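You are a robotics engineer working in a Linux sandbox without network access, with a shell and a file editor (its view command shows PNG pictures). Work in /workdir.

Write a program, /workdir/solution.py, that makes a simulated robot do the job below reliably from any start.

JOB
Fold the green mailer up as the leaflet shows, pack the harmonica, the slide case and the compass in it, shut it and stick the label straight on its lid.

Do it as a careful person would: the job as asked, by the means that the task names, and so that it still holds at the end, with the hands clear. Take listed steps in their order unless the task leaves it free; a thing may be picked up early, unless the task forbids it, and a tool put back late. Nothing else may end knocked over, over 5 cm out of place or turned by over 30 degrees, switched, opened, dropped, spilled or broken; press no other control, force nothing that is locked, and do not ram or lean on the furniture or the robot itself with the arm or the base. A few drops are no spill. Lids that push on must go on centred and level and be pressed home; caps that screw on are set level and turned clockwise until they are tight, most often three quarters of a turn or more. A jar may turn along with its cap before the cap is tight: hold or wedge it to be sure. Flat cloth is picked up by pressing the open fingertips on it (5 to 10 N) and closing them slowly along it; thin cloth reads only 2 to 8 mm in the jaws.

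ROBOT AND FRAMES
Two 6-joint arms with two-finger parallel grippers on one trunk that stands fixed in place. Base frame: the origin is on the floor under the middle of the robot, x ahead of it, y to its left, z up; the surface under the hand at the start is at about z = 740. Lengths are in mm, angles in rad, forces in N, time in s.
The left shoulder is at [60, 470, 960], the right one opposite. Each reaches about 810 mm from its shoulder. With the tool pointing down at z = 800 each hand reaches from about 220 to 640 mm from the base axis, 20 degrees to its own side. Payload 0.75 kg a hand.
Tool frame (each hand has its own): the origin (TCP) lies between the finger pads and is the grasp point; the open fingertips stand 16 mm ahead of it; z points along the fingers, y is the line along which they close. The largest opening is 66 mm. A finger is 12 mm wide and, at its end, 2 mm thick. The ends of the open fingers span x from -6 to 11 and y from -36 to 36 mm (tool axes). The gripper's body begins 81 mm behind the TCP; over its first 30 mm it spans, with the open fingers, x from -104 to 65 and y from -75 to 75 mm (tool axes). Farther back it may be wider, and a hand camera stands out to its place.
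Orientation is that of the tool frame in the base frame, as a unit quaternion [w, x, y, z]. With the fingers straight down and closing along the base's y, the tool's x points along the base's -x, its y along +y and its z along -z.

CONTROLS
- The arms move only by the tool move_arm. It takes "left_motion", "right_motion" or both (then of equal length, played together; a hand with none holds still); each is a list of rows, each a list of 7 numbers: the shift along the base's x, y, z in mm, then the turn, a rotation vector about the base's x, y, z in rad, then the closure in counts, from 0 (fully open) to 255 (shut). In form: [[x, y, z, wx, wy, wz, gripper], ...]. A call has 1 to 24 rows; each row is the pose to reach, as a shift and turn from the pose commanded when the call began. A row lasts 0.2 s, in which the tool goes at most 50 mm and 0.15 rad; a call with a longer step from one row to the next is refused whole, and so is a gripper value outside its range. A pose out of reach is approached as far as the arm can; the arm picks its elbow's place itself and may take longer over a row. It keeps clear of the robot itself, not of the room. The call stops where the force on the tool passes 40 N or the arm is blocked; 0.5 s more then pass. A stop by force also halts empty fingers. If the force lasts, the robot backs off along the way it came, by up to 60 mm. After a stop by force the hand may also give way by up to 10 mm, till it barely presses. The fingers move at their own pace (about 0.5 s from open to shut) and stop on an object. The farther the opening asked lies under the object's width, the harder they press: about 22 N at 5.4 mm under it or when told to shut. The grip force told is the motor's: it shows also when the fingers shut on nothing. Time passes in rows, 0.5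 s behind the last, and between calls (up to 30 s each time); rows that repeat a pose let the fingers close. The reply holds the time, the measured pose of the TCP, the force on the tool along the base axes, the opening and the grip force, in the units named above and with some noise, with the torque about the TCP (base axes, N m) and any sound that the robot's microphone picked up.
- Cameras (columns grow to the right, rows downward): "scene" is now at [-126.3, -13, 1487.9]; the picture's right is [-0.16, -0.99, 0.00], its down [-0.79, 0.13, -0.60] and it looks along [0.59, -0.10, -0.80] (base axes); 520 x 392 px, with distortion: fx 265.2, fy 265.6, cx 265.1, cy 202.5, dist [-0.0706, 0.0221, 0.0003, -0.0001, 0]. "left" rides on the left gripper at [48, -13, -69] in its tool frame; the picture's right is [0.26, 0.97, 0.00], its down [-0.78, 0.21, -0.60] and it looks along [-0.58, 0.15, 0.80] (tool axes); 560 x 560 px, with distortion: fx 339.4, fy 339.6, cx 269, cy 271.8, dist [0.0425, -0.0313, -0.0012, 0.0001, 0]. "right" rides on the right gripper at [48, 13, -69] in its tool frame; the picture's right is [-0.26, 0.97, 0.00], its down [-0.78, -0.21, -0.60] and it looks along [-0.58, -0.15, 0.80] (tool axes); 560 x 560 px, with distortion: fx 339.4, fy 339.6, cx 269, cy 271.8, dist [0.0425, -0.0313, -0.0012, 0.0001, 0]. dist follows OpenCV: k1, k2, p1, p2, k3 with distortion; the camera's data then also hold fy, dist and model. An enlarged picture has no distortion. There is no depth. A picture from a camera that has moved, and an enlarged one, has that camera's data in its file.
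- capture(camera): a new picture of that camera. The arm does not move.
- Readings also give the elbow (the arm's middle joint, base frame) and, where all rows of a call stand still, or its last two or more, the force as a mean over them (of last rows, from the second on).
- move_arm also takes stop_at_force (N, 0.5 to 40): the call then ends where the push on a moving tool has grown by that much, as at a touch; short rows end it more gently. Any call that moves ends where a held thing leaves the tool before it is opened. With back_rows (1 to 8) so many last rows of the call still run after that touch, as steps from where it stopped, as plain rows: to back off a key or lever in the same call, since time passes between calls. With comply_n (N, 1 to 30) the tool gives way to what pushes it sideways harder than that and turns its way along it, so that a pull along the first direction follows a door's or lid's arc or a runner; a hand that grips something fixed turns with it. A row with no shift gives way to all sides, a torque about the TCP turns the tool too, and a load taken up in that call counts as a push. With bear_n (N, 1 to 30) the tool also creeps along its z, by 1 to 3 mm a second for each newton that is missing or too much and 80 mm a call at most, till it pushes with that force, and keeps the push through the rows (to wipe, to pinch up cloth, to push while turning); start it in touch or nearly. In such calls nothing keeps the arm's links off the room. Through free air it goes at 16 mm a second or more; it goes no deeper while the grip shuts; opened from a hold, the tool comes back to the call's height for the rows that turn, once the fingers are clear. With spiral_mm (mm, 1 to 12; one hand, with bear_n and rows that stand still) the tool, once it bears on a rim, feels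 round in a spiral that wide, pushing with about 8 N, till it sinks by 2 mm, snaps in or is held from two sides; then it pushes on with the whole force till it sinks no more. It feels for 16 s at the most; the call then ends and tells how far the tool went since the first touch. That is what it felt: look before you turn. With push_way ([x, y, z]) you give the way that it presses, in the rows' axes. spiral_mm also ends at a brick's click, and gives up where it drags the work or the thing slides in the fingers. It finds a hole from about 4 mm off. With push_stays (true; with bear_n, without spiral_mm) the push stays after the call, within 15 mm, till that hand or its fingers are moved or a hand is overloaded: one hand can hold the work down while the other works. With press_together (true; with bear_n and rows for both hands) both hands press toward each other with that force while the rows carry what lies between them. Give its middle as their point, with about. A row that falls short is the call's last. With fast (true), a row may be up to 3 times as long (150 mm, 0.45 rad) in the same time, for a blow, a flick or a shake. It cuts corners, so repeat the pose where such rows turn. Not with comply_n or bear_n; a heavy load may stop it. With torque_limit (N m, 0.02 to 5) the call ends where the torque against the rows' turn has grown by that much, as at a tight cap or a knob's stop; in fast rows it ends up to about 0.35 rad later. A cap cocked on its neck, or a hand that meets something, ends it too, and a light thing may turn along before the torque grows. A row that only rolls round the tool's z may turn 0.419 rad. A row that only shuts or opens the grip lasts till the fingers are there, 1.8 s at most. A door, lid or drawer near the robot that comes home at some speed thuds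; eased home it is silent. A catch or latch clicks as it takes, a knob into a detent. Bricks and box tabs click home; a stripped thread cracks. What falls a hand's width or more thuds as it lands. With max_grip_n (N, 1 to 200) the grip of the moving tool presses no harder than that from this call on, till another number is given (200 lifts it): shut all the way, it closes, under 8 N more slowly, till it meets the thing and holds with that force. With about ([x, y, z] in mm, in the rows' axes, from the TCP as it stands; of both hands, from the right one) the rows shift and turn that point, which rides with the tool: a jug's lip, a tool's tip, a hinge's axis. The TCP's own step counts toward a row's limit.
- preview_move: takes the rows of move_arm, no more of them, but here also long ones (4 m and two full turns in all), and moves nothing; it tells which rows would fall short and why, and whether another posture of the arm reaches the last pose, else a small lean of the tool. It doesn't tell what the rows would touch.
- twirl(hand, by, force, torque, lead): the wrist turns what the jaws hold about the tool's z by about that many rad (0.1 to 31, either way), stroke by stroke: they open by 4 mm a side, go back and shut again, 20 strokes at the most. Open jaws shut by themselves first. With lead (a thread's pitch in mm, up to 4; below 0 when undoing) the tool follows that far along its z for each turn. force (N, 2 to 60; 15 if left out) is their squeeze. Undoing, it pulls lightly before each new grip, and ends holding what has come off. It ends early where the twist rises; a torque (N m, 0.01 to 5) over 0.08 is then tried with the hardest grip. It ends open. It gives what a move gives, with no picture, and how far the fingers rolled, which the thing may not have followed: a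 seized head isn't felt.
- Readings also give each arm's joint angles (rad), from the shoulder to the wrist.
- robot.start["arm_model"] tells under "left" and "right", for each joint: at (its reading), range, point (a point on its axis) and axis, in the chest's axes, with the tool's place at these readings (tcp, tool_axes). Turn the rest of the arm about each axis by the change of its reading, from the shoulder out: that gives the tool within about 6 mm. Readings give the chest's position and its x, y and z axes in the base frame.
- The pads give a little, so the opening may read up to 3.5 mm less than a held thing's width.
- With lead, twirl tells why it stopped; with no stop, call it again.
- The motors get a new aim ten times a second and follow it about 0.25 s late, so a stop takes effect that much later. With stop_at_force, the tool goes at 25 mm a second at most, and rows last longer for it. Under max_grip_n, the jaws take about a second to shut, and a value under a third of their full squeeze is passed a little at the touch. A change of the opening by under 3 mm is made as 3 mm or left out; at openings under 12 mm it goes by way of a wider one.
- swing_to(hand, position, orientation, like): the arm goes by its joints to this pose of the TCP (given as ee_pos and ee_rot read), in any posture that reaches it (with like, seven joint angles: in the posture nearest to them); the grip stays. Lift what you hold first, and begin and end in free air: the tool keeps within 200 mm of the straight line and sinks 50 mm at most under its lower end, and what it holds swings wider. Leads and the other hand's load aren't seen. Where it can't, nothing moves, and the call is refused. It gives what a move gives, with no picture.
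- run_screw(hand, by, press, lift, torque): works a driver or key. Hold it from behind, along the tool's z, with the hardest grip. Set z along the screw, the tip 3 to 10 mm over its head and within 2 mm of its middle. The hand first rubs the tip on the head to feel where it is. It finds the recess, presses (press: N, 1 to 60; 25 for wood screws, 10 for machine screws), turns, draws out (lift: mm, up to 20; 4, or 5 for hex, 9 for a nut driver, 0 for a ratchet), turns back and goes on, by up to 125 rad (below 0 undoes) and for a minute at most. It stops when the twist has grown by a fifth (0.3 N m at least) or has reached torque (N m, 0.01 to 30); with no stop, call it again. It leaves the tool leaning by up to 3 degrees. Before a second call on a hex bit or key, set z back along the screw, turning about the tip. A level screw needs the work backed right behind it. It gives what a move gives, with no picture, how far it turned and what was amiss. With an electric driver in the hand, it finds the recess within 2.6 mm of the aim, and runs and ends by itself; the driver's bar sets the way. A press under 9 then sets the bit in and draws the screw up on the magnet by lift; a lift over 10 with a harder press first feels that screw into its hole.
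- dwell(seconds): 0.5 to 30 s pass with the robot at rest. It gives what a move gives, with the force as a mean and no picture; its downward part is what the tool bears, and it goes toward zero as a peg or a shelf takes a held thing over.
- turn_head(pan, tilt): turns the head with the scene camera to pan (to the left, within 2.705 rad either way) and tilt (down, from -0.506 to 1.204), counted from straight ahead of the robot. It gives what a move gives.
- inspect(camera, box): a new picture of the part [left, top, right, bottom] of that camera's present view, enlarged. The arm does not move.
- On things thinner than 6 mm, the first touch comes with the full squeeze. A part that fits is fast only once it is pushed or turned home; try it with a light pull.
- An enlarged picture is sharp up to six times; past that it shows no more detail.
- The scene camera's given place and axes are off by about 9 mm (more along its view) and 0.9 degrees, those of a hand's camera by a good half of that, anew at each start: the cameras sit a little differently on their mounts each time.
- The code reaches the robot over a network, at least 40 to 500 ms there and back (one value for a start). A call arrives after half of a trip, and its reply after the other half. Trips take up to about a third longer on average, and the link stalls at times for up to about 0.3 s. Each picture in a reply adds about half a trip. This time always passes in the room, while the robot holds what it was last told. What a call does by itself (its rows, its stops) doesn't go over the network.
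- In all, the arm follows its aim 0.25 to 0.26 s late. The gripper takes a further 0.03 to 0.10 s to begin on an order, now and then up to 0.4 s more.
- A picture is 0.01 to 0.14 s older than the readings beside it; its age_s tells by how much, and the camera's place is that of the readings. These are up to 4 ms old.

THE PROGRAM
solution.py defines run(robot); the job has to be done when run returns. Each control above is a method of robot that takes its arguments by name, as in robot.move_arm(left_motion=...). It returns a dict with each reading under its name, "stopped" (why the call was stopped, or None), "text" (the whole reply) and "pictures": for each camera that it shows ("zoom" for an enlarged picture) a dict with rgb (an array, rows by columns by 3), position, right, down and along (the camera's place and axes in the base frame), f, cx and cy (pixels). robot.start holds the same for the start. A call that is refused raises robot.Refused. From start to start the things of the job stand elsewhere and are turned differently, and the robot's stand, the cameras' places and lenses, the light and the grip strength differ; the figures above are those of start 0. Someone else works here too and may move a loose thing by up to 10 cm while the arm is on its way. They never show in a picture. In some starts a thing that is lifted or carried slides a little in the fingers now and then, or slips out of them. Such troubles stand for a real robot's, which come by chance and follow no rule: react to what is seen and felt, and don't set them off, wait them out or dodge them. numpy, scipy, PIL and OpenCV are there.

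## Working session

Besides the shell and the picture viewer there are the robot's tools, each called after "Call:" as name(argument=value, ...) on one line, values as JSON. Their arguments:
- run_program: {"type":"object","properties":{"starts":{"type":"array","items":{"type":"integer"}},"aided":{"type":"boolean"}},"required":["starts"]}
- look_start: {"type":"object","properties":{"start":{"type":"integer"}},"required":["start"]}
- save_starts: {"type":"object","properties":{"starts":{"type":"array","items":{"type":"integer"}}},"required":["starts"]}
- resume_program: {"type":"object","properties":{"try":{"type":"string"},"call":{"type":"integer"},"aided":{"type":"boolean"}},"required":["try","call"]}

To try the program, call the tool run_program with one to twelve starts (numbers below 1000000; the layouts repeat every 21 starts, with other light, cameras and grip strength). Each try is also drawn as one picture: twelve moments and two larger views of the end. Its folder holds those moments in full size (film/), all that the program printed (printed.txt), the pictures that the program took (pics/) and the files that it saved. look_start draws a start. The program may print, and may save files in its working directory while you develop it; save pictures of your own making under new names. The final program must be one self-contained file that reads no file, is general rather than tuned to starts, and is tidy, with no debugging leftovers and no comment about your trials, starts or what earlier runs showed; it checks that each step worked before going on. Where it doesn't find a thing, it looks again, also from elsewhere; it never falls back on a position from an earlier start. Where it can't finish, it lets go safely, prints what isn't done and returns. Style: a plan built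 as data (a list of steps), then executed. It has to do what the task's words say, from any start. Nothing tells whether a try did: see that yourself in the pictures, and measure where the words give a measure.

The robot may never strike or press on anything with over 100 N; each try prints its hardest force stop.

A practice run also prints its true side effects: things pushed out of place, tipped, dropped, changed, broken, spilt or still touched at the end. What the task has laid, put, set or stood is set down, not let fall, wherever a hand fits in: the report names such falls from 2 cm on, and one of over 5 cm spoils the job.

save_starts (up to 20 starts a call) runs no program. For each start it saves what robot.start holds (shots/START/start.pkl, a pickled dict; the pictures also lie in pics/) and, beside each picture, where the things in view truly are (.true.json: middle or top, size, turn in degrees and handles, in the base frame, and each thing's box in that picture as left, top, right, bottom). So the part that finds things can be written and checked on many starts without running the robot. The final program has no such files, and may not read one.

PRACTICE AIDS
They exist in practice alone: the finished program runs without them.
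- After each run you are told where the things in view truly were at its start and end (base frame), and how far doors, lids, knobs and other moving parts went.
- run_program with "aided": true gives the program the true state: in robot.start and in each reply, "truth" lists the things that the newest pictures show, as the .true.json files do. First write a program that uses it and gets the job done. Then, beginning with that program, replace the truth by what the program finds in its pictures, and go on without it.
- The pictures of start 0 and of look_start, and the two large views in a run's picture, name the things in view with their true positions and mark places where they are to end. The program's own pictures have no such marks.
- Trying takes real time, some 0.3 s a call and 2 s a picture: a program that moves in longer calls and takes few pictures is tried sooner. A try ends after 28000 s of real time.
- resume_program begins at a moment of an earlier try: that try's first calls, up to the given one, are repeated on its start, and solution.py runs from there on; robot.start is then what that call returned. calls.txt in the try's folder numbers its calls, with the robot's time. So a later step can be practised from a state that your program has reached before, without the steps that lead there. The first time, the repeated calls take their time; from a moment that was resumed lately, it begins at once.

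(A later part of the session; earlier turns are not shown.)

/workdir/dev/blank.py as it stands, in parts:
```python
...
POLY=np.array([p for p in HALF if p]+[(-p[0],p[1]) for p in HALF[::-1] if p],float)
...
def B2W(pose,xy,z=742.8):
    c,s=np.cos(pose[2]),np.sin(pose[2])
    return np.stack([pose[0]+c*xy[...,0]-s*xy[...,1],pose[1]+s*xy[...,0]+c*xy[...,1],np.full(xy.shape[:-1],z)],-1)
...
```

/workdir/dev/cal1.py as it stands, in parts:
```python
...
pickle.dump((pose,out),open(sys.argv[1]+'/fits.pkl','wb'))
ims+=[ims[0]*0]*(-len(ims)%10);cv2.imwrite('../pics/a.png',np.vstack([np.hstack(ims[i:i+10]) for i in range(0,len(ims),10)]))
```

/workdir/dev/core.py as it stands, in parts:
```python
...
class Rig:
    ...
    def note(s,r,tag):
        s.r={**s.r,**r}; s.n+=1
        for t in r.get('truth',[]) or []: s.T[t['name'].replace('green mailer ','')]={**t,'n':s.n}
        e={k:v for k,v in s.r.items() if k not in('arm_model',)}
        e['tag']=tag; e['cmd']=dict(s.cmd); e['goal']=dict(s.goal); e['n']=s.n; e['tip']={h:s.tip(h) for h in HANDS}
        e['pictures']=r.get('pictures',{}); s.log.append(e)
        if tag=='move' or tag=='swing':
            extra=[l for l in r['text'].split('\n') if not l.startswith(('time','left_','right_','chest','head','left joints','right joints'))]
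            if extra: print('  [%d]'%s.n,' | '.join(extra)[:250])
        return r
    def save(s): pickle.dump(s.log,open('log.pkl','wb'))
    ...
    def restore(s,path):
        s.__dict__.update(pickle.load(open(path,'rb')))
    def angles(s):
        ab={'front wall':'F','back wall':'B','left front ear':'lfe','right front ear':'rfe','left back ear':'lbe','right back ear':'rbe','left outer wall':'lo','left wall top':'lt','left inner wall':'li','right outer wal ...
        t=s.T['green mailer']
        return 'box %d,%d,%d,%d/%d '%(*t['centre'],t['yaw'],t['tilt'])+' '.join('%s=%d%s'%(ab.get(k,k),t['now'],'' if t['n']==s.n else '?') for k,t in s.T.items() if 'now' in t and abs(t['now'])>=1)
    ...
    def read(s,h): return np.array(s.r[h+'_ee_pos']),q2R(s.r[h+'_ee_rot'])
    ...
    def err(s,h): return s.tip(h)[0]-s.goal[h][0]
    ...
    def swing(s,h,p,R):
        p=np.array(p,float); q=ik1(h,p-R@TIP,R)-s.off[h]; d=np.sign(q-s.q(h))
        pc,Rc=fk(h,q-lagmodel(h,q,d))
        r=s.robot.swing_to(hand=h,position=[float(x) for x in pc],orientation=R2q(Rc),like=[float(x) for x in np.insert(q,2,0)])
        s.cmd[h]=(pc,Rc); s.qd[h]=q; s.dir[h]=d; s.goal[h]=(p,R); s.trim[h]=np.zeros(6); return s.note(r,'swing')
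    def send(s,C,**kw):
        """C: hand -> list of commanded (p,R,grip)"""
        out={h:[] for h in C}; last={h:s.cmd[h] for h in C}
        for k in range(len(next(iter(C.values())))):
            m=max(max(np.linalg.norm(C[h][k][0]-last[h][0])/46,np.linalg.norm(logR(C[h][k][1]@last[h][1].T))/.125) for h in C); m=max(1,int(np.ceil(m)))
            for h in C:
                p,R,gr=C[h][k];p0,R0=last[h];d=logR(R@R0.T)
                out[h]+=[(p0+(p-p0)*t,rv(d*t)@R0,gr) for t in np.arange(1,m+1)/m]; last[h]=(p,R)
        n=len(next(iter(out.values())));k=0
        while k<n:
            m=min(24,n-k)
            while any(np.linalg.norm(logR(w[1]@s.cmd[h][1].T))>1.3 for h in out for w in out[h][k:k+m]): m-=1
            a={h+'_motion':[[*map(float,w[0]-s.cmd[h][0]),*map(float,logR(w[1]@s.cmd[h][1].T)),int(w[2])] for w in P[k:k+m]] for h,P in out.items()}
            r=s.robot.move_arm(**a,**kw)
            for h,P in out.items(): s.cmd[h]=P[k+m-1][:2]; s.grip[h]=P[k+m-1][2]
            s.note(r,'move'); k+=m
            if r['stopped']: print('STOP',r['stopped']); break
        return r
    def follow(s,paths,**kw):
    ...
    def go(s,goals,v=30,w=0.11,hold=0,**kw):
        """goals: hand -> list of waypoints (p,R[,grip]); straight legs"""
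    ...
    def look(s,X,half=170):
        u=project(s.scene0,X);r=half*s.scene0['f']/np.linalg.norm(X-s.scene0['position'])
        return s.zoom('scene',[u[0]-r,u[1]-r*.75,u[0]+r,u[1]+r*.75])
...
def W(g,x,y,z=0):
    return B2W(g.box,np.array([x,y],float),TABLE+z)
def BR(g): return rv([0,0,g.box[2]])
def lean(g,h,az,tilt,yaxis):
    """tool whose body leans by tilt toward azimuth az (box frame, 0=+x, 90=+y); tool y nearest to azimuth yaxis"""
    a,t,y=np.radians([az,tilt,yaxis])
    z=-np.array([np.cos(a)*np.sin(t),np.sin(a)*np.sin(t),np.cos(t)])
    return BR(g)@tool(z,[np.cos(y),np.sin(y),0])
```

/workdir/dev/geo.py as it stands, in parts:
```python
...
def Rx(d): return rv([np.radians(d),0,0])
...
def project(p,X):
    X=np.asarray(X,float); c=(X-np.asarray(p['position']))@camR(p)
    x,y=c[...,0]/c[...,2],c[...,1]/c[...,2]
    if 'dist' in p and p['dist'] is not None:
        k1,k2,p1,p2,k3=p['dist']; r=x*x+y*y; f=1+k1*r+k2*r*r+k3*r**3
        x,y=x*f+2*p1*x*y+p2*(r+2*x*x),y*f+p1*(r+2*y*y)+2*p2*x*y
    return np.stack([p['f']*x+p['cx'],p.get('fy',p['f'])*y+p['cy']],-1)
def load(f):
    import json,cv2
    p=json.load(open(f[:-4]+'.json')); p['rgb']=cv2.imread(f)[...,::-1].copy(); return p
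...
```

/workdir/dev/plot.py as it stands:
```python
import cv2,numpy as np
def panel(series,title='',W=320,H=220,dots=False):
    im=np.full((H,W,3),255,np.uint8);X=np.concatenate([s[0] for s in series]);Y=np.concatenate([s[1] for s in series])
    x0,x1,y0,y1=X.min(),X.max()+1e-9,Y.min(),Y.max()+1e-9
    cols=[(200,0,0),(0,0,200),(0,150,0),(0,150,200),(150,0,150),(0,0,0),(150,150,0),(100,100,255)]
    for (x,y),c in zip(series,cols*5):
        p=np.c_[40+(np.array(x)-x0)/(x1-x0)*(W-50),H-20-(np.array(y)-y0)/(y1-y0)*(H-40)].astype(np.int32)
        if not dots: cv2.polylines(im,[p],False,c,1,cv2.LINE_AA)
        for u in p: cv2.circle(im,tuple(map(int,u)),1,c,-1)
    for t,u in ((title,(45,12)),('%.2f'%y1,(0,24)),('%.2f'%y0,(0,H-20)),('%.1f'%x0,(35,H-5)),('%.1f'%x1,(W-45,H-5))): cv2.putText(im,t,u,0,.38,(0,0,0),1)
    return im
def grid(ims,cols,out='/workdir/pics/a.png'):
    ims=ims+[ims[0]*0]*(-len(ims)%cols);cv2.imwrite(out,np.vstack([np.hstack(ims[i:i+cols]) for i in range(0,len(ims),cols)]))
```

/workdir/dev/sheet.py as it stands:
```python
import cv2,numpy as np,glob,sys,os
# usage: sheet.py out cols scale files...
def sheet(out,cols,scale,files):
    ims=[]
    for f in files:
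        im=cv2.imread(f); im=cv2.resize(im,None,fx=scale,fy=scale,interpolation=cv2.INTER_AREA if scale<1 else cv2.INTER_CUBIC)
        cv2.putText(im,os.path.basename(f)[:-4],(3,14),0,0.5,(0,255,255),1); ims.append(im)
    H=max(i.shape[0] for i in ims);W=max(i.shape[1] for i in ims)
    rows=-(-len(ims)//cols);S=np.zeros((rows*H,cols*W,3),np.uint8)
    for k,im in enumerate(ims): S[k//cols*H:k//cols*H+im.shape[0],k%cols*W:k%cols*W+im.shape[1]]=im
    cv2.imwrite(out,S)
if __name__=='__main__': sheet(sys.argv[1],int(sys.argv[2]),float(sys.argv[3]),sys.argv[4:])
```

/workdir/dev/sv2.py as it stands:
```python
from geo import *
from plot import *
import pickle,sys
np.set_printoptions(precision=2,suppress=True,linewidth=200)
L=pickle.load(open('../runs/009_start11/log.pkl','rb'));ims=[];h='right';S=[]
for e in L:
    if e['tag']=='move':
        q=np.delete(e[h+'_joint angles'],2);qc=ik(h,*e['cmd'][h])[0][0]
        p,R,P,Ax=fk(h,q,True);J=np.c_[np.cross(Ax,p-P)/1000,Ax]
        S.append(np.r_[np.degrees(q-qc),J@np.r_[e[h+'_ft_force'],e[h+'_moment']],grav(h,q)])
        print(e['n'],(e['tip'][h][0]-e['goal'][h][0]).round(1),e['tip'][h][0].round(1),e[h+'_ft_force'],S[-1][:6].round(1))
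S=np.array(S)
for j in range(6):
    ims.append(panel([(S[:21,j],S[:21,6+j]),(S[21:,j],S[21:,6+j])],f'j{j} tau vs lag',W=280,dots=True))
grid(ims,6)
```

```bash
cd /workdir/dev; cat > body.py <<'EOF'
from geo import *
import pickle,re
from scipy.optimize import least_squares
D=[]
for y,z,R,t in pickle.load(open('../runs/010_start11/prev.pkl','rb')):
    m=re.search(r"row (\d+): ([^;]*); short by ([\d.]+) mm and ([\d.]+)",t)
    if not m: print('none',t[:80]);continue
    if 'body' not in m[2] or m[1]=='1': print(m[0]);continue
    x=350-10*(int(m[1])-1)+float(m[3]);D.append((np.array([x,y,z]),R))
pts={'d405':[[-104,sy*22,zz] for sy in(-1,1) for zz in(-95,-130)],'rail':[[xx,sy*75,zz] for sy in(-1,1) for zz in(-81,-100) for xx in(-25,15)],'cam':[[65,13,-75]],'wrist':[[xx,yy,-200] for xx in(-25,25) for yy in (-35,35)],'fing':[[xx,yy,-50] for xx in(-28,28) for yy in(-25,25)],'tip':[[0,0,16]]}
for p,R in sorted(D,key=lambda d:d[0][0]):
    o={k:min(((p+R@v) for v in V),key=lambda a:a[0]) for k,V in pts.items()}
    k=sorted(o,key=lambda k:o[k][0])
    print(p.round(),' '.join('%s %d/%d'%(a,o[a][0],o[a][2]) for a in k[:2]),end=' || ' if np.random.rand()<.6 else '\n')
EOF
python3 body.py
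```

```text
row 1: joint 6 at its end (1 is at the shoulder); short by 10.0 mm and 0.297
row 1: joint 6 at its end (1 is at the shoulder); short by 63.0 mm and 0.663
row 1: joint 4 at its end (1 is at the shoulder); short by 18.0 mm and 0.384
row 1: joint 6 at its end (1 is at the shoulder); short by 16.0 mm and 0.244
[171. -51. 829.] tip 160/817 rail 169/938 || [ 194. -118.  829.] d405 160/963 tip 184/815 || [196. -45. 817.] d405 102/924 rail 170/899 || [ 200. -213.  819.] d405 110/929 rail 168/909
[ 204. -182.  777.] cam 147/848 fing 179/800 || [205. -60. 806.] cam 150/883 fing 178/862 || [208. -37. 811.] d405 124/913 rail 181/853 || [ 209. -206.  820.] cam 194/878 fing 196/877 || [ 210. -121.  799.] d405 124/897 rail 169/900
[ 211. -152.  818.] d405 66/900 wrist 113/995 || [212. -70. 792.] d405 82/898 wrist 144/985
[ 212. -191.  768.] cam 164/845 fing 189/825
[ 213. -199.  797.] cam 197/864 rail 198/907 || [ 214. -139.  816.] d405 165/847 rail 167/904 || [214. -93. 817.] d405 97/937 rail 156/908
[ 216. -101.  801.] rail 200/910 tip 206/788 || [216. -96. 795.] d405 102/916 rail 174/880
[ 217. -125.  825.] rail 182/932 tip 210/811 || [ 217. -230.  829.] cam 170/916 rail 171/888
[ 217. -159.  829.] rail 164/918 cam 182/916
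[ 217. -105.  782.] d405 158/909 rail 180/839
[ 217. -107.  800.] cam 137/859 wrist 149/956 || [220. -86. 798.] rail 178/899 d405 202/874
[220. -40. 817.] rail 173/898 fing 208/850
[ 221. -191.  761.] cam 172/834 fing 197/817 || [ 221. -130.  788.] cam 160/863 wrist 186/984 || [ 222. -210.  799.] d405 163/911 rail 168/894 || [ 223. -181.  787.] rail 184/837 cam 196/880 || [ 223. -231.  818.] rail 161/910 fing 196/869 || [ 224. -100.  776.] rail 175/877 fing 213/832
[ 224. -234.  820.] rail 154/907 d405 196/912 || [ 225. -154.  817.] d405 148/916 rail 152/900 || [ 225. -152.  785.] rail 173/857 fing 213/814 || [ 226. -242.  810.] d405 134/905 rail 156/890
[ 226. -166.  764.] d405 109/884 rail 172/848 || [ 226. -138.  829.] d405 132/952 rail 135/914 || [ 226. -244.  768.] cam 177/850 rail 186/859 || [227. -96. 809.] rail 162/898 fing 203/865
[ 227. -104.  814.] rail 157/897 wrist 190/1015
[229. -69. 787.] cam 171/843 rail 172/881 || [ 229. -151.  787.] cam 160/859 rail 181/882
[ 230. -197.  760.] rail 173/856 d405 180/838
[ 230. -149.  800.] rail 164/887 d405 193/869 || [ 231. -101.  802.] rail 163/890 fing 207/854 || [ 231. -246.  812.] rail 152/910 wrist 189/1011 || [231. -21. 782.] rail 172/861 d405 179/912 || [ 234. -237.  781.] d405 142/887 rail 172/854 || [234. -88. 817.] rail 155/888 wrist 189/974 || [ 234. -134.  816.] rail 145/905 wrist 170/1010
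[ 236. -249.  780.] rail 179/839 fing 220/799 || [ 237. -241.  810.] d405 91/893 wrist 131/980 || [237. -25. 800.] rail 157/899 d405 177/929
[ 237. -198.  783.] rail 166/863 d405 176/901 || [237. -90. 766.] rail 176/856 cam 199/842
[238. -47. 794.] d405 134/901 rail 161/894
[ 239. -221.  777.] rail 174/861 wrist 203/922
[239. -25. 813.] wrist 149/984 cam 156/870 || [239. -83. 762.] rail 173/853 d405 213/887 || [ 240. -205.  799.] rail 156/892 wrist 187/996 || [ 242. -206.  761.] rail 179/839 cam 188/838
[ 244. -235.  818.] d405 93/890 wrist 125/962
[245. -84. 795.] rail 156/879 wrist 180/984 || [ 245. -167.  780.] rail 161/874 wrist 192/978
[ 245. -109.  801.] rail 169/879 wrist 175/986
[ 246. -230.  808.] d405 102/893 wrist 134/972 || [249. -68. 763.] cam 180/817 rail 185/870
[ 250. -211.  799.] rail 153/881 d405 164/917
[ 251. -197.  807.] wrist 136/974 rail 162/875 || [ 254. -168.  803.] wrist 153/961 rail 170/854 || [ 255. -172.  785.] rail 160/866 wrist 163/966 || [255. -78. 804.] wrist 149/978 rail 158/879 || [ 257. -208.  821.] wrist 134/947 rail 163/905
[ 261. -119.  763.] rail 174/853 d405 193/906
[264. -40. 813.] wrist 128/927 cam 167/836 || [265. -38. 776.] d405 168/886 rail 169/858 || [ 274. -115.  810.] wrist 152/972 rail 161/866
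[275. -35. 782.] d405 158/871 rail 197/882
[ 282. -217.  786.] d405 140/866 wrist 151/938 || [ 284. -121.  777.] d405 159/880 wrist 164/937
[ 290. -225.  802.] wrist 147/948 rail 169/842
[ 294. -121.  775.] d405 163/875 wrist 221/964 || [294. -29. 783.] wrist 146/914 rail 177/812
[ 307. -171.  774.] d405 181/838 wrist 222/936
[ 317. -140.  820.] d405 155/860 wrist 165/954 || [331. -32. 790.] d405 177/857 wrist 214/957
[339. -92. 804.] d405 178/833 wrist 196/933 || 
```

```bash
cd /workdir
cat > solution.py <<'EOF'
import sys; sys.path.insert(0,'/workdir/dev')
from core import *
def run(robot):
    g=Rig(robot); g.restore('/workdir/runs/008_start11/state_cal.pkl')
    try:
        h='right'
        for az,tilt,ya in ((0,25,-90),):
            R=lean(g,h,az,tilt,ya); P=W(g,200,120)
            g.swing(h,P+[0,0,90],R); g.go({h:(P+[0,0,20],R,255)})
            g.go({h:(P+[0,0,-15],R)},v=8)
            for d in ([1,0,0],[0,1,0]):
                for k in (5,10,20,30,15,0,-15,-30,0): g.go({h:(P+[0,0,-15]+k*np.array(d),R)})
            g.go({h:(P+[0,0,100],R)})
        R=lean(g,'left',180,20,90)
        g.swing('left',W(g,-55,25,90),R); g.go({'left':(W(g,-55,25,15),R,255)}); g.go({'left':(W(g,-55,25,-4),R)},v=8)
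        R=BR(g)@Rx(10)@BR(g).T@lean(g,h,0,20,-90); F=-R[:,1]*0+R[:,1]*33
        def T(y,z): return (W(g,60,y,z)-F,R)
        g.swing(h,*T(-128,80)); g.go({h:(*T(-128,15),0)}); g.go({h:T(-128,-1)},v=6); print(g.angles(),g.err(h))
        g.go({h:T(-111,-1)},v=4); print(g.angles(),g.err(h),g.r['right_ft_force'])
        g.look(W(g,0,-20,20),150)
        for a in (10,20,35,50,70,90):
            r=54 if a<30 else 48; t=np.radians(a)
            g.go({h:T(-56.5-r*np.cos(t)-2*np.sin(t),r*np.sin(t))},v=4); print(a,g.angles(),g.err(h),g.r['right_ft_force'])
            if a in(20,90): g.look(W(g,0,-20,20),150)
        g.go({h:T(-100,45)},v=6); print(g.angles())
        g.note(robot.dwell(seconds=10),'dwell'); print(g.angles())
    finally: g.save()
EOF
```

```text
(no output)
```

Call:
resume_program(try="runs/008_start11", call=35, aided=true)

```text
start 11: the program ran to its end; ended at 125 s after 40 calls; force stops 1, the hardest at 40 N; side effects: ml box is still touched; picture: runs/011_start11/film.png
truly, at the start (base frame, mm): green mailer middle [356.0, -4.0, 741.0], turned -90.0 degrees; harmonica middle [379.0, -297.0, 757.0], turned 5.0 degrees; green mailer inside top [360.0, -4.0, 743.0], turned -90.0 degrees; slide case middle [365.0, -468.0, 756.0], turned 6.0 degrees; compass middle [402.0, -382.0, 756.0], turned -18.0 degrees; label middle [367.0, 372.0, 815.0], turned -97.0 degrees; green mailer front wall middle [271.0, -4.0, 741.0], turned to 0.0 degrees (shut 90.0, open 0.0); green mailer left front ear middle [272.0, 116.0, 741.0], turned to -0.0 degrees (shut 90.0, open 0.0); green mailer left outer wall middle [357.0, 123.0, 741.0], turned to -0.0 degrees (shut 90.0, open 0.0); green mailer right front ear middle [271.0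, -123.0, 741.0], turned to -0.0 degrees (shut 90.0, open 0.0); green mailer back wall middle [442.0, -5.0, 741.0], turned to -0.0 degrees (shut 90.0, open 0.0); green mailer right outer wall middle [355.0, -132.0, 741.0], turned to -0.0 degrees (shut 90.0, open 0.0); green mailer left wall top middle [357.0, 156.0, 741.0], turned to 0.0 degrees (shut 90.0, open 0.0); green mailer left back ear middle [441.0, 115.0, 741.0], turned to 0.0 degrees (shut 90.0, open 0.0); green mailer right wall top middle [355.0, -164.0, 741.0], turned to 0.0 degrees (shut 90.0, open 0.0); green mailer left inner wall middle [357.0, 187.0, 741.0], turned to 0.0 degrees (shut 90.0, open 0.0)
truly, at the end (base frame, mm): green mailer middle [361.0, -11.0, 741.0], turned -90.0 degrees; harmonica middle [379.0, -297.0, 757.0], turned 5.0 degrees; green mailer inside top [365.0, -11.0, 743.0], turned -90.0 degrees; slide case middle [365.0, -468.0, 756.0], turned 6.0 degrees; compass middle [402.0, -382.0, 756.0], turned -18.0 degrees; label middle [367.0, 372.0, 815.0], turned -97.0 degrees; green mailer left outer wall middle [362.0, 117.0, 742.0], turned to 0.0 degrees (shut 90.0, open 0.0); green mailer back wall middle [447.0, -11.0, 742.0], turned to 0.0 degrees (shut 90.0, open 0.0); green mailer left back ear middle [446.0, 109.0, 742.0], turned to 0.0 degrees (shut 90.0, open 0.0); green mailer left wall top middle [362.0, 149.0, 742.0], turned to -0.0 degrees (shut 90.0, open 0.0); green mailer front wall middle [276.0, -10.0, 742.0], turned to 0.0 degrees (shut 90.0, open 0.0); green mailer right front ear middle [277.0, -130.0, 742.0], turned to 0.0 degrees (shut 90.0, open 0.0); green mailer left front ear middle [278.0, 109.0, 742.0], turned to 0.0 degrees (shut 90.0, open 0.0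); green mailer left inner wall middle [362.0, 181.0, 742.0], turned to -0.0 degrees (shut 90.0, open 0.0); green mailer right outer wall middle [361.0, -138.0, 742.0], turned to -0.0 degrees (shut 90.0, open 0.0); green mailer right wall top middle [361.0, -171.0, 742.0], turned to 0.0 degrees (shut 90.0, open 0.0)
truly, parts that move: green mailer front wall turns from 90 (shut) to 0 (open) degrees: 0 at the start, 0 to 0 on the way, 0 at the end; green mailer left front ear turns from 90 (shut) to 0 (open) degrees: -0 at the start, -0 to -0 on the way, 0 at the end; green mailer left outer wall turns from 90 (shut) to 0 (open) degrees: -0 at the start, -0 to -0 on the way, 0 at the end; green mailer right front ear turns from 90 (shut) to 0 (open) degrees: -0 at the start, -0 to -0 on the way, 0 at the end; green mailer back wall turns from 90 (shut) to 0 (open) degrees: -0 at the start, -0 to -0 on the way, 0 at the end; green mailer right outer wall turns from 90 (shut) to 0 (open) degrees: -0 at the start, -0 to -0 on the way, -0 at the end; green mailer left wall top turns from 90 (shut) to 0 (open) degrees: 0 at the start, 0 to 0 on the way, -0 at the end; green mailer left back ear turns from 90 (shut) to 0 (open) degrees: 0 at the start, 0 to 0 on the way, 0 at the end
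0 N (the readings are from after the stop); the commanded pose is now the measured one
STOP stopped in row 5 (right hand): the force on the tool passed its limit at 40 N (the readings are from after the stop); the commanded pose is now the measured one
  [39] stops so far: 1, the hardest at 40 N
  [40] stops so far: 1, the hardest at 40 N
  [41] stops so far: 1, the hardest at 40 N
  [42] stops so far: 1, the hardest at 40 N
  [43] stops so far: 1, the hardest at 40 N
  [44] stops so far: 1, the hardest at 40 N
  [45] stops so far: 1, the hardest at 40 N
  [46] stops so far: 1, the hardest at 40 N
  [47] stops so far: 1, the hardest at 40 N
  [48] stops so far: 1, the hardest at 40 N
  [49] stops so far: 1, the hardest at 40 N
  [50] stops so far: 1, the hardest at 40 N
  [51] stops so far: 1, the hardest at 40 N
  [52] stops so far: 1, the hardest at 40 N
  [53] stops so far: 1, the hardest at 40 N
  [54] stops so far: 1, the hardest at 40 N
  [55] stops so far: 1, the hardest at 40 N
  [56] stops so far: 1, the hardest at 40 N
  [57] stops so far: 1, the hardest at 40 N
  [58] stops so far: 1, the hardest at 40 N
  [59] stops so far: 1, the hardest at 40 N
  [60] stops so far: 1, the hardest at 40 N
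  [61] stops so far: 1, the hardest at 40 N
  [62] right hand out of reach, approached as far as the arm can: row 3 (row 3: the arm would meet the robot's body; short by 12.0 mm and 0.0 rad) | stops so far: 1, the hardest at 40 N
  [63] right hand out of reach, approached as far as the arm can: row 1 (row 1: the arm would meet the robot's body; short by 5.0 mm and 0.0 rad) | stops so far: 1, the hardest at 40 N
box 360,-10,741,-90/0  [ 0.4 -0.7 24. ]
  [64] stops so far: 1, the hardest at 40 N
box 361,-10,741,-90/0  [-0.4 -2.8 24.7] [-3.9, -5.3, 1.5]
  [66] stops so far: 1, the hardest at 40 N
10 box 361,-10,741,-90/0  [ 1.4 -2.1 23.7] [0.1, 0.7, -4.4]
  [67] stops so far: 1, the hardest at 40 N
20 box 361,-10,741,-90/0  [-0.1 -2.2 25. ] [-0.3, 0.0, -4.3]
  [69] stops so far: 1, the hardest at 40 N
35 box 361,-10,741,-90/0  [-1.1 -3.1 23.7] [-1.4, -0.4, -3.9]
  [70] stops so far: 1, the hardest at 40 N
50 box 361,-10,741,-90/0  [ 0.2 -2.5 23.4] [-1.5, -0.9, -4.7]
  [71] stops so far: 1, the hardest at 40 N
70 box 361,-10,741,-90/0  [-1.1 -2.7 24.3] [-1.6, -0.2, -4.3]
  [72] stops so far: 1, the hardest at 40 N
90 box 361,-11,741,-90/0  [-2.1 -4.1 24.6] [-4.0, -5.0, 0.1]
  [74] stops so far: 1, the hardest at 40 N
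box 361,-11,741,-90/0 
box 361,-11,741,-90/0
```

```bash
cd /workdir; head -5 runs/011_start11/printed.txt; python3 dev/sheet.py pics/a.png 3 0.8 $(ls runs/011_start11/pics/*zoom.png | tail -3); python3 -c "
import pickle,numpy as np
L=pickle.load(open('runs/011_start11/log.pkl','rb'))
for e in L[:5]+L[24:30]: print(e['n'],e['tip']['right'][0].round(),e['goal']['right'][0].round(),e['right_ft_force'],e['right_width'])"
```

```text
  [38] stops so far: 1, the hardest at 40 N | stopped in row 5 (right hand): the force on the tool passed its limit at 40 N (the readings are from after the stop); the commanded pose is now the measured one
STOP stopped in row 5 (right hand): the force on the tool passed its limit at 40 N (the readings are from after the stop); the commanded pose is now the measured one
  [39] stops so far: 1, the hardest at 40 N
  [40] stops so far: 1, the hardest at 40 N
  [41] stops so far: 1, the hardest at 40 N
1 [ 302. -395.  999.] [ 302. -395.  999.] [4.3, 2.0, 1.6] 65.9
36 [ 473. -207.  831.] [ 472. -206.  830.] [-6.7, -2.6, 1.6] 65.9
37 [ 470. -207.  758.] [ 472. -206.  760.] [1.7, 0.0, 2.2] 0.0
38 [ 474. -207.  743.] [ 472. -206.  725.] [0.6, -0.6, -0.4] 0.0
39 [ 474. -207.  744.] [ 477. -206.  725.] [-6.8, -2.1, 0.6] 0.0
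59 [ 472. -207.  865.] [ 472. -206.  840.] [0.9, -0.1, -2.7] 0.0
60 [ 473. -206.  865.] [ 472. -206.  840.] [0.3, 1.0, -2.6] 0.0
61 [258. -66. 824.] [257. -65. 826.] [3.4, 7.1, -2.0] 0.0
62 [258. -65. 769.] [257. -65. 761.] [0.8, 2.0, 3.1] 65.6
63 [258. -65. 769.] [257. -65. 745.] [0.8, 0.7, 3.5] 65.6
64 [274. -68. 769.] [274. -65. 745.] [-3.9, -5.3, 1.5] 65.6
```

View /workdir/pics/a.png

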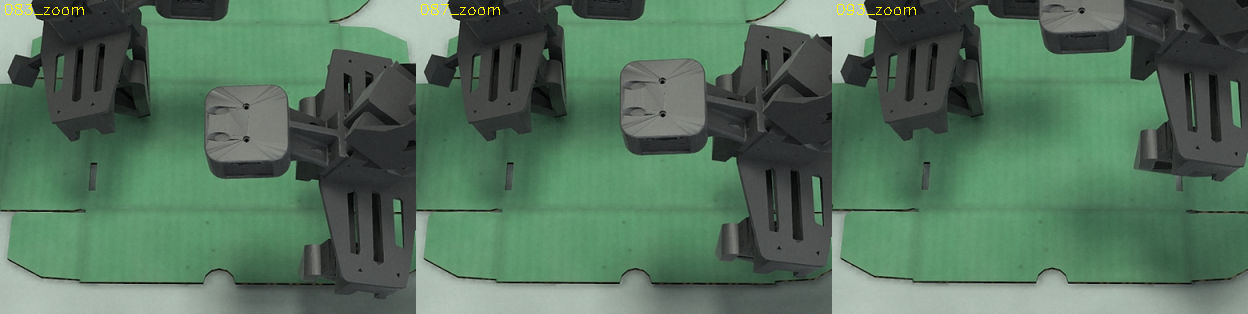

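```bash
cd /workdir/dev; cat > top.py <<'EOF'
from blank import *
import pickle,json
ims=[]
for i in range(20):
    s=pickle.load(open(f'../shots/{i}/start.pkl','rb'));p=s['pictures']['scene']
    S=3.;gy,gx=np.meshgrid(np.arange(520,-620,-S),np.arange(900,150,-S))
    u=project(p,np.stack([gx,gy,np.full(gx.shape,742.)],-1)).astype(np.float32)
    im=cv2.remap(p['rgb'],u[...,0],u[...,1],cv2.INTER_LINEAR)[...,::-1].copy()
    for x in (600,700): cv2.line(im,(0,int((900-x)/S)),(380,int((900-x)/S)),(0,0,255),1)
    px=lambda X:np.int32(np.c_[(520-X[:,1])/S,(900-X[:,0])/S])
    cv2.polylines(im,[px(B2W((385,0,-np.pi/2),POLY))],True,(255,255,0),1)
    cv2.putText(im,str(i),(3,14),0,.5,(0,255,255),1);ims.append(im)
cv2.imwrite('../pics/a.png',np.vstack([np.hstack(ims[r*4:r*4+4]) for r in range(5)]))
EOF
python3 top.py
```

```text
(no output)
```

View /workdir/pics/a.png

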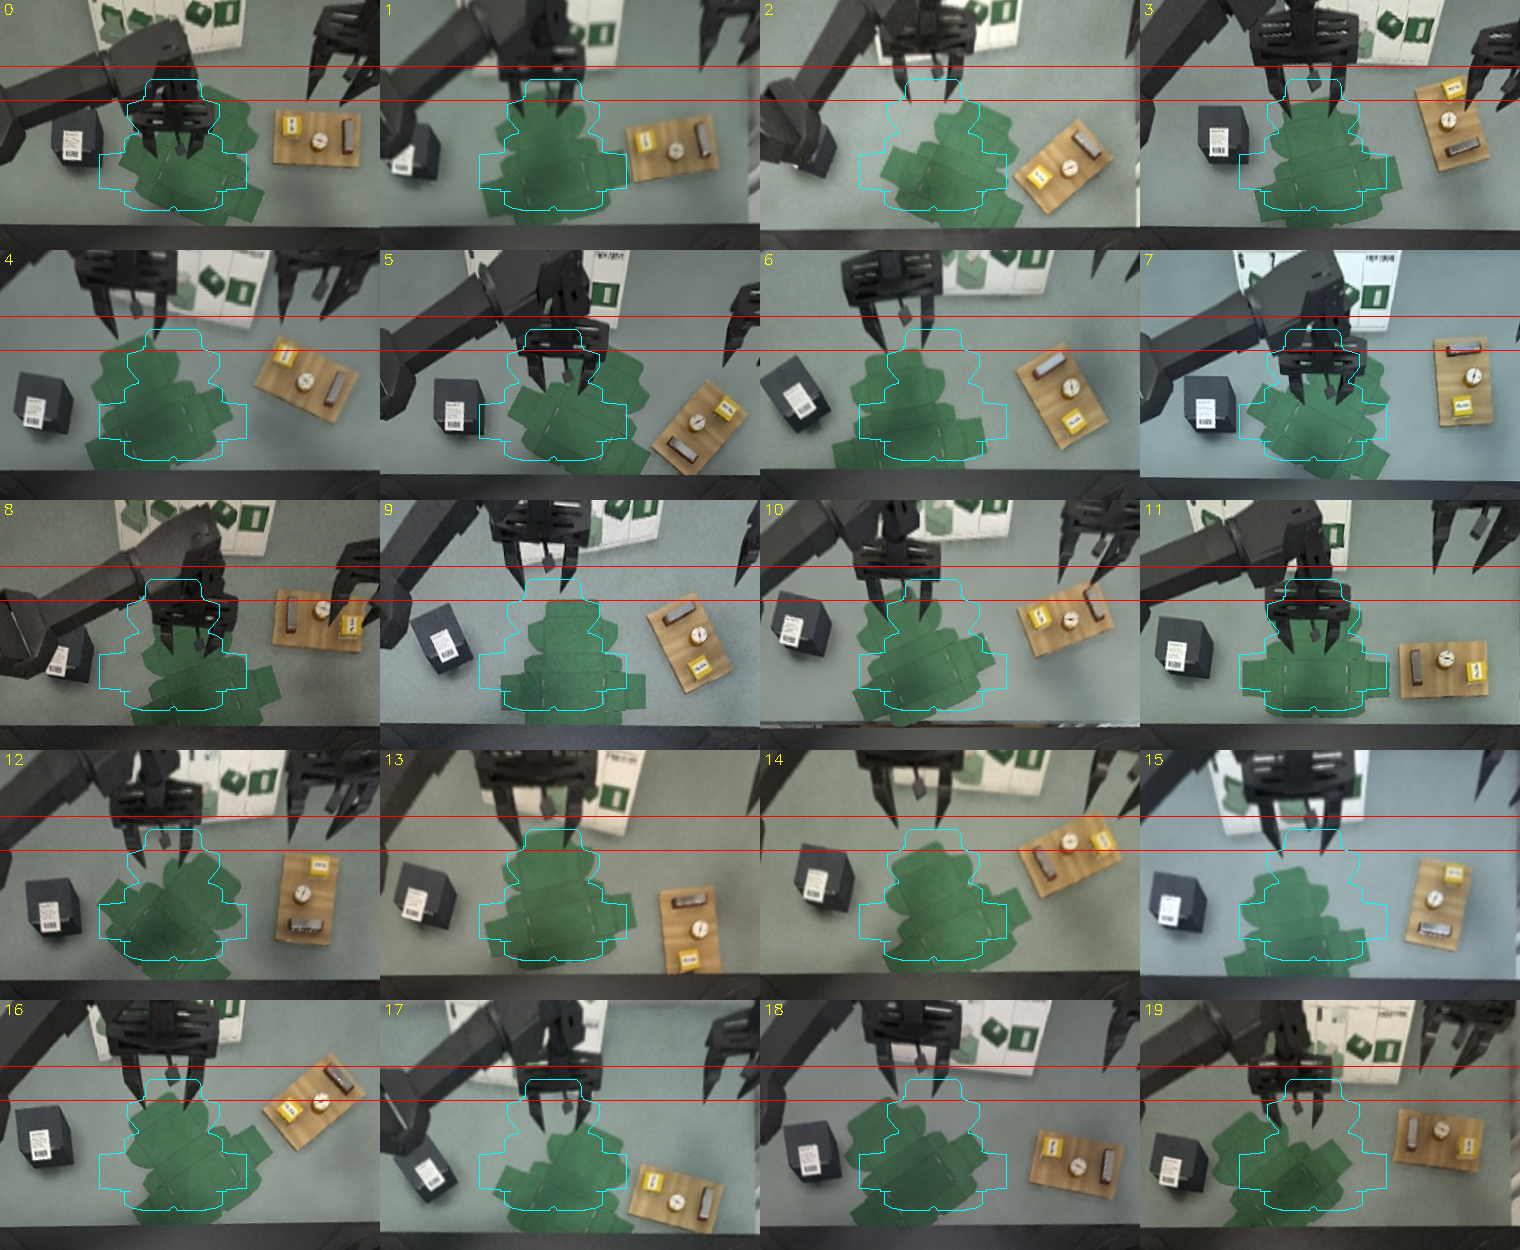

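```bash
cd /workdir
python3 - <<'EOF'
s=open('/workdir/dev/core.py').read()
s=s.replace("'left joints','right joints'))]","'left joints','right joints','stops so far'))]")
s=s.replace("""            if r['stopped']: print('STOP',r['stopped']); break
""","""            short=[h for h in out if h+' hand out of reach' in r['text']]
            if r['stopped']:
                for h in out: s.cmd[h]=s.read(h)
                raise RuntimeError('stop')
            if short: raise RuntimeError('short')
""")
open('/workdir/dev/core.py','w').write(s)
EOF
cat > solution.py <<'EOF'
import sys; sys.path.insert(0,'/workdir/dev')
from core import *
def run(robot):
    g=Rig(robot); g.restore('/workdir/runs/008_start11/state_cal.pkl')
    try:
        h='right'
        R=lean(g,h,0,15,-90); P=W(g,190,110)
        g.swing(h,P+[0,0,90],R); g.go({h:(P+[0,0,12],R,255)})
        g.go({h:(P+[0,0,-8],R)},v=2.5)
        for d in ([1,0,0],[0,1,0]):
            for k in (4,8,12,18,24,12,0,-12,-24,0): g.go({h:(P+[0,0,-8]+k*np.array(d),R)},v=4)
        g.go({h:(P+[0,0,100],R)})
    finally: g.save()
EOF
sed -i 's/009_start11/012_start11/; s/S\[:21,j\],S\[:21,6+j\]),(S\[21:,j\],S\[21:,6+j\]/S[:,j],S[:,6+j]/; s/,dots=True//' dev/sv2.py
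```

```text
(no output)
```

Call:
resume_program(try="runs/008_start11", call=35)

```text
start 11: the program crashed; ended at 69 s after 4 calls; force stops 1, the hardest at 40 N; side effects: none; picture: runs/012_start11/film.png
truly, at the start (base frame, mm): green mailer middle [356.0, -4.0, 741.0], turned -90.0 degrees; harmonica middle [379.0, -297.0, 757.0], turned 5.0 degrees; green mailer inside top [360.0, -4.0, 743.0], turned -90.0 degrees; slide case middle [365.0, -468.0, 756.0], turned 6.0 degrees; compass middle [402.0, -382.0, 756.0], turned -18.0 degrees; label middle [367.0, 372.0, 815.0], turned -97.0 degrees; green mailer front wall middle [271.0, -4.0, 741.0], turned to 0.0 degrees (shut 90.0, open 0.0); green mailer left front ear middle [272.0, 116.0, 741.0], turned to -0.0 degrees (shut 90.0, open 0.0); green mailer left outer wall middle [357.0, 123.0, 741.0], turned to -0.0 degrees (shut 90.0, open 0.0); green mailer right front ear middle [271.0, -123.0, 741.0], turned to -0.0 degrees (shut 90.0, open 0.0); green mailer back wall middle [442.0, -5.0, 741.0], turned to -0.0 degrees (shut 90.0, open 0.0); green mailer right outer wall middle [355.0, -132.0, 741.0], turned to -0.0 degrees (shut 90.0, open 0.0); green mailer left wall top middle [357.0, 156.0, 741.0], turned to 0.0 degrees (shut 90.0, open 0.0); green mailer left back ear middle [441.0, 115.0, 741.0], turned to 0.0 degrees (shut 90.0, open 0.0); green mailer right wall top middle [355.0, -164.0, 741.0], turned to 0.0 degrees (shut 90.0, open 0.0); green mailer left inner wall middle [357.0, 187.0, 741.0], turned to 0.0 degrees (shut 90.0, open 0.0)
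truly, at the end (base frame, mm): green mailer middle [356.0, -4.0, 741.0], turned -90.0 degrees; harmonica middle [379.0, -297.0, 757.0], turned 5.0 degrees; green mailer inside top [360.0, -4.0, 743.0], turned -90.0 degrees; slide case middle [365.0, -468.0, 756.0], turned 6.0 degrees; compass middle [402.0, -382.0, 756.0], turned -18.0 degrees; label middle [367.0, 372.0, 815.0], turned -97.0 degrees; green mailer right back ear middle [439.0, -125.0, 741.0], turned to 0.0 degrees (shut 90.0, open 0.0); green mailer right lid wing middle [526.0, -114.0, 741.0], turned to 0.0 degrees (shut 90.0, open 0.0); green mailer right inner wall middle [355.0, -196.0, 741.0], turned to 0.0 degrees (shut 90.0, open 0.0); green mailer right wall top middle [355.0, -164.0, 741.0], turned to 0.0 degrees (shut 90.0, open 0.0); green mailer right outer wall middle [355.0, -132.0, 741.0], turned to -0.0 degrees (shut 90.0, open 0.0); green mailer back wall middle [442.0, -5.0, 741.0], turned to -0.0 degrees (shut 90.0, open 0.0); green mailer lid middle [525.0, -5.0, 741.0], turned to -0.0 degrees (shut 90.0, open 0.0); keepsake board middle [382.0, -382.0, 744.0], turned 2.0 degrees; green mailer right front ear middle [271.0, -123.0, 741.0], turned to -0.0 degrees (shut 90.0, open 0.0); green mailer tuck flap middle [606.0, -6.0, 741.0], turned to -0.0 degrees (shut 90.0, open 0.0)
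truly, parts that move: green mailer front wall turns from 90 (shut) to 0 (open) degrees: 0 at the start, 0 to 0 on the way, 0 at the end; green mailer left front ear turns from 90 (shut) to 0 (open) degrees: -0 at the start, -0 to -0 on the way, -0 at the end; green mailer left outer wall turns from 90 (shut) to 0 (open) degrees: -0 at the start, -0 to -0 on the way, -0 at the end; green mailer right front ear turns from 90 (shut) to 0 (open) degrees: -0 at the start, -0 to -0 on the way, -0 at the end; green mailer back wall turns from 90 (shut) to 0 (open) degrees: -0 at the start, -0 to -0 on the way, -0 at the end; green mailer right outer wall turns from 90 (shut) to 0 (open) degrees: -0 at the start, -0 to -0 on the way, -0 at the end; green mailer left wall top turns from 90 (shut) to 0 (open) degrees: 0 at the start, 0 to 0 on the way, 0 at the end; green mailer left back ear turns from 90 (shut) to 0 (open) degrees: 0 at the start, 0 to 0 on the way, 0 at the end
  [39] stopped in row 1 (right hand): the force on the tool passed its limit at 40 N (the readings are from after the stop); the commanded pose is now the measured one
Traceback (most recent call last):
  File "solution.py", line 11, in run
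    for k in (4,8,12,18,24,12,0,-12,-24,0): g.go({h:(P+[0,0,-8]+k*np.array(d),R)},v=4)
                                            ~~~~^^^^^^^^^^^^^^^^^^^^^^^^^^^^^^^^^^^^^^
  File "/workdir/dev/core.py", line 109, in go
    return s.follow(P,**kw)
           ~~~~~~~~^^^^^^^^
  File "/workdir/dev/core.py", line 96, in follow
    return s.send(C,**kw)
           ~~~~~~^^^^^^^^
  File "/workdir/dev/core.py", line 82, in send
    raise RuntimeError('stop')
RuntimeError: stop
```

```bash
cd /workdir/dev; python3 sv2.py
```

```text
37 [-1.6 -0.8 -2. ] [ 460.2 -197.   750. ] [1.2, 1.8, 2.4] [-0.1  0.3  0.1 -0.1  0.  -0. ]
38 [-2.6 -1.1  9.2] [ 459.2 -197.3  741.2] [-20.8, -15.6, 25.3] [-0.1 -1.2  1.1 -0.6  1.3  0.7]
39 [-4.8  0.1  9.5] [ 461.  -196.1  741.5] [-0.7, -1.0, -0.2] [ 0.4 -1.3  1.4 -0.2  1.3  0.7]
```

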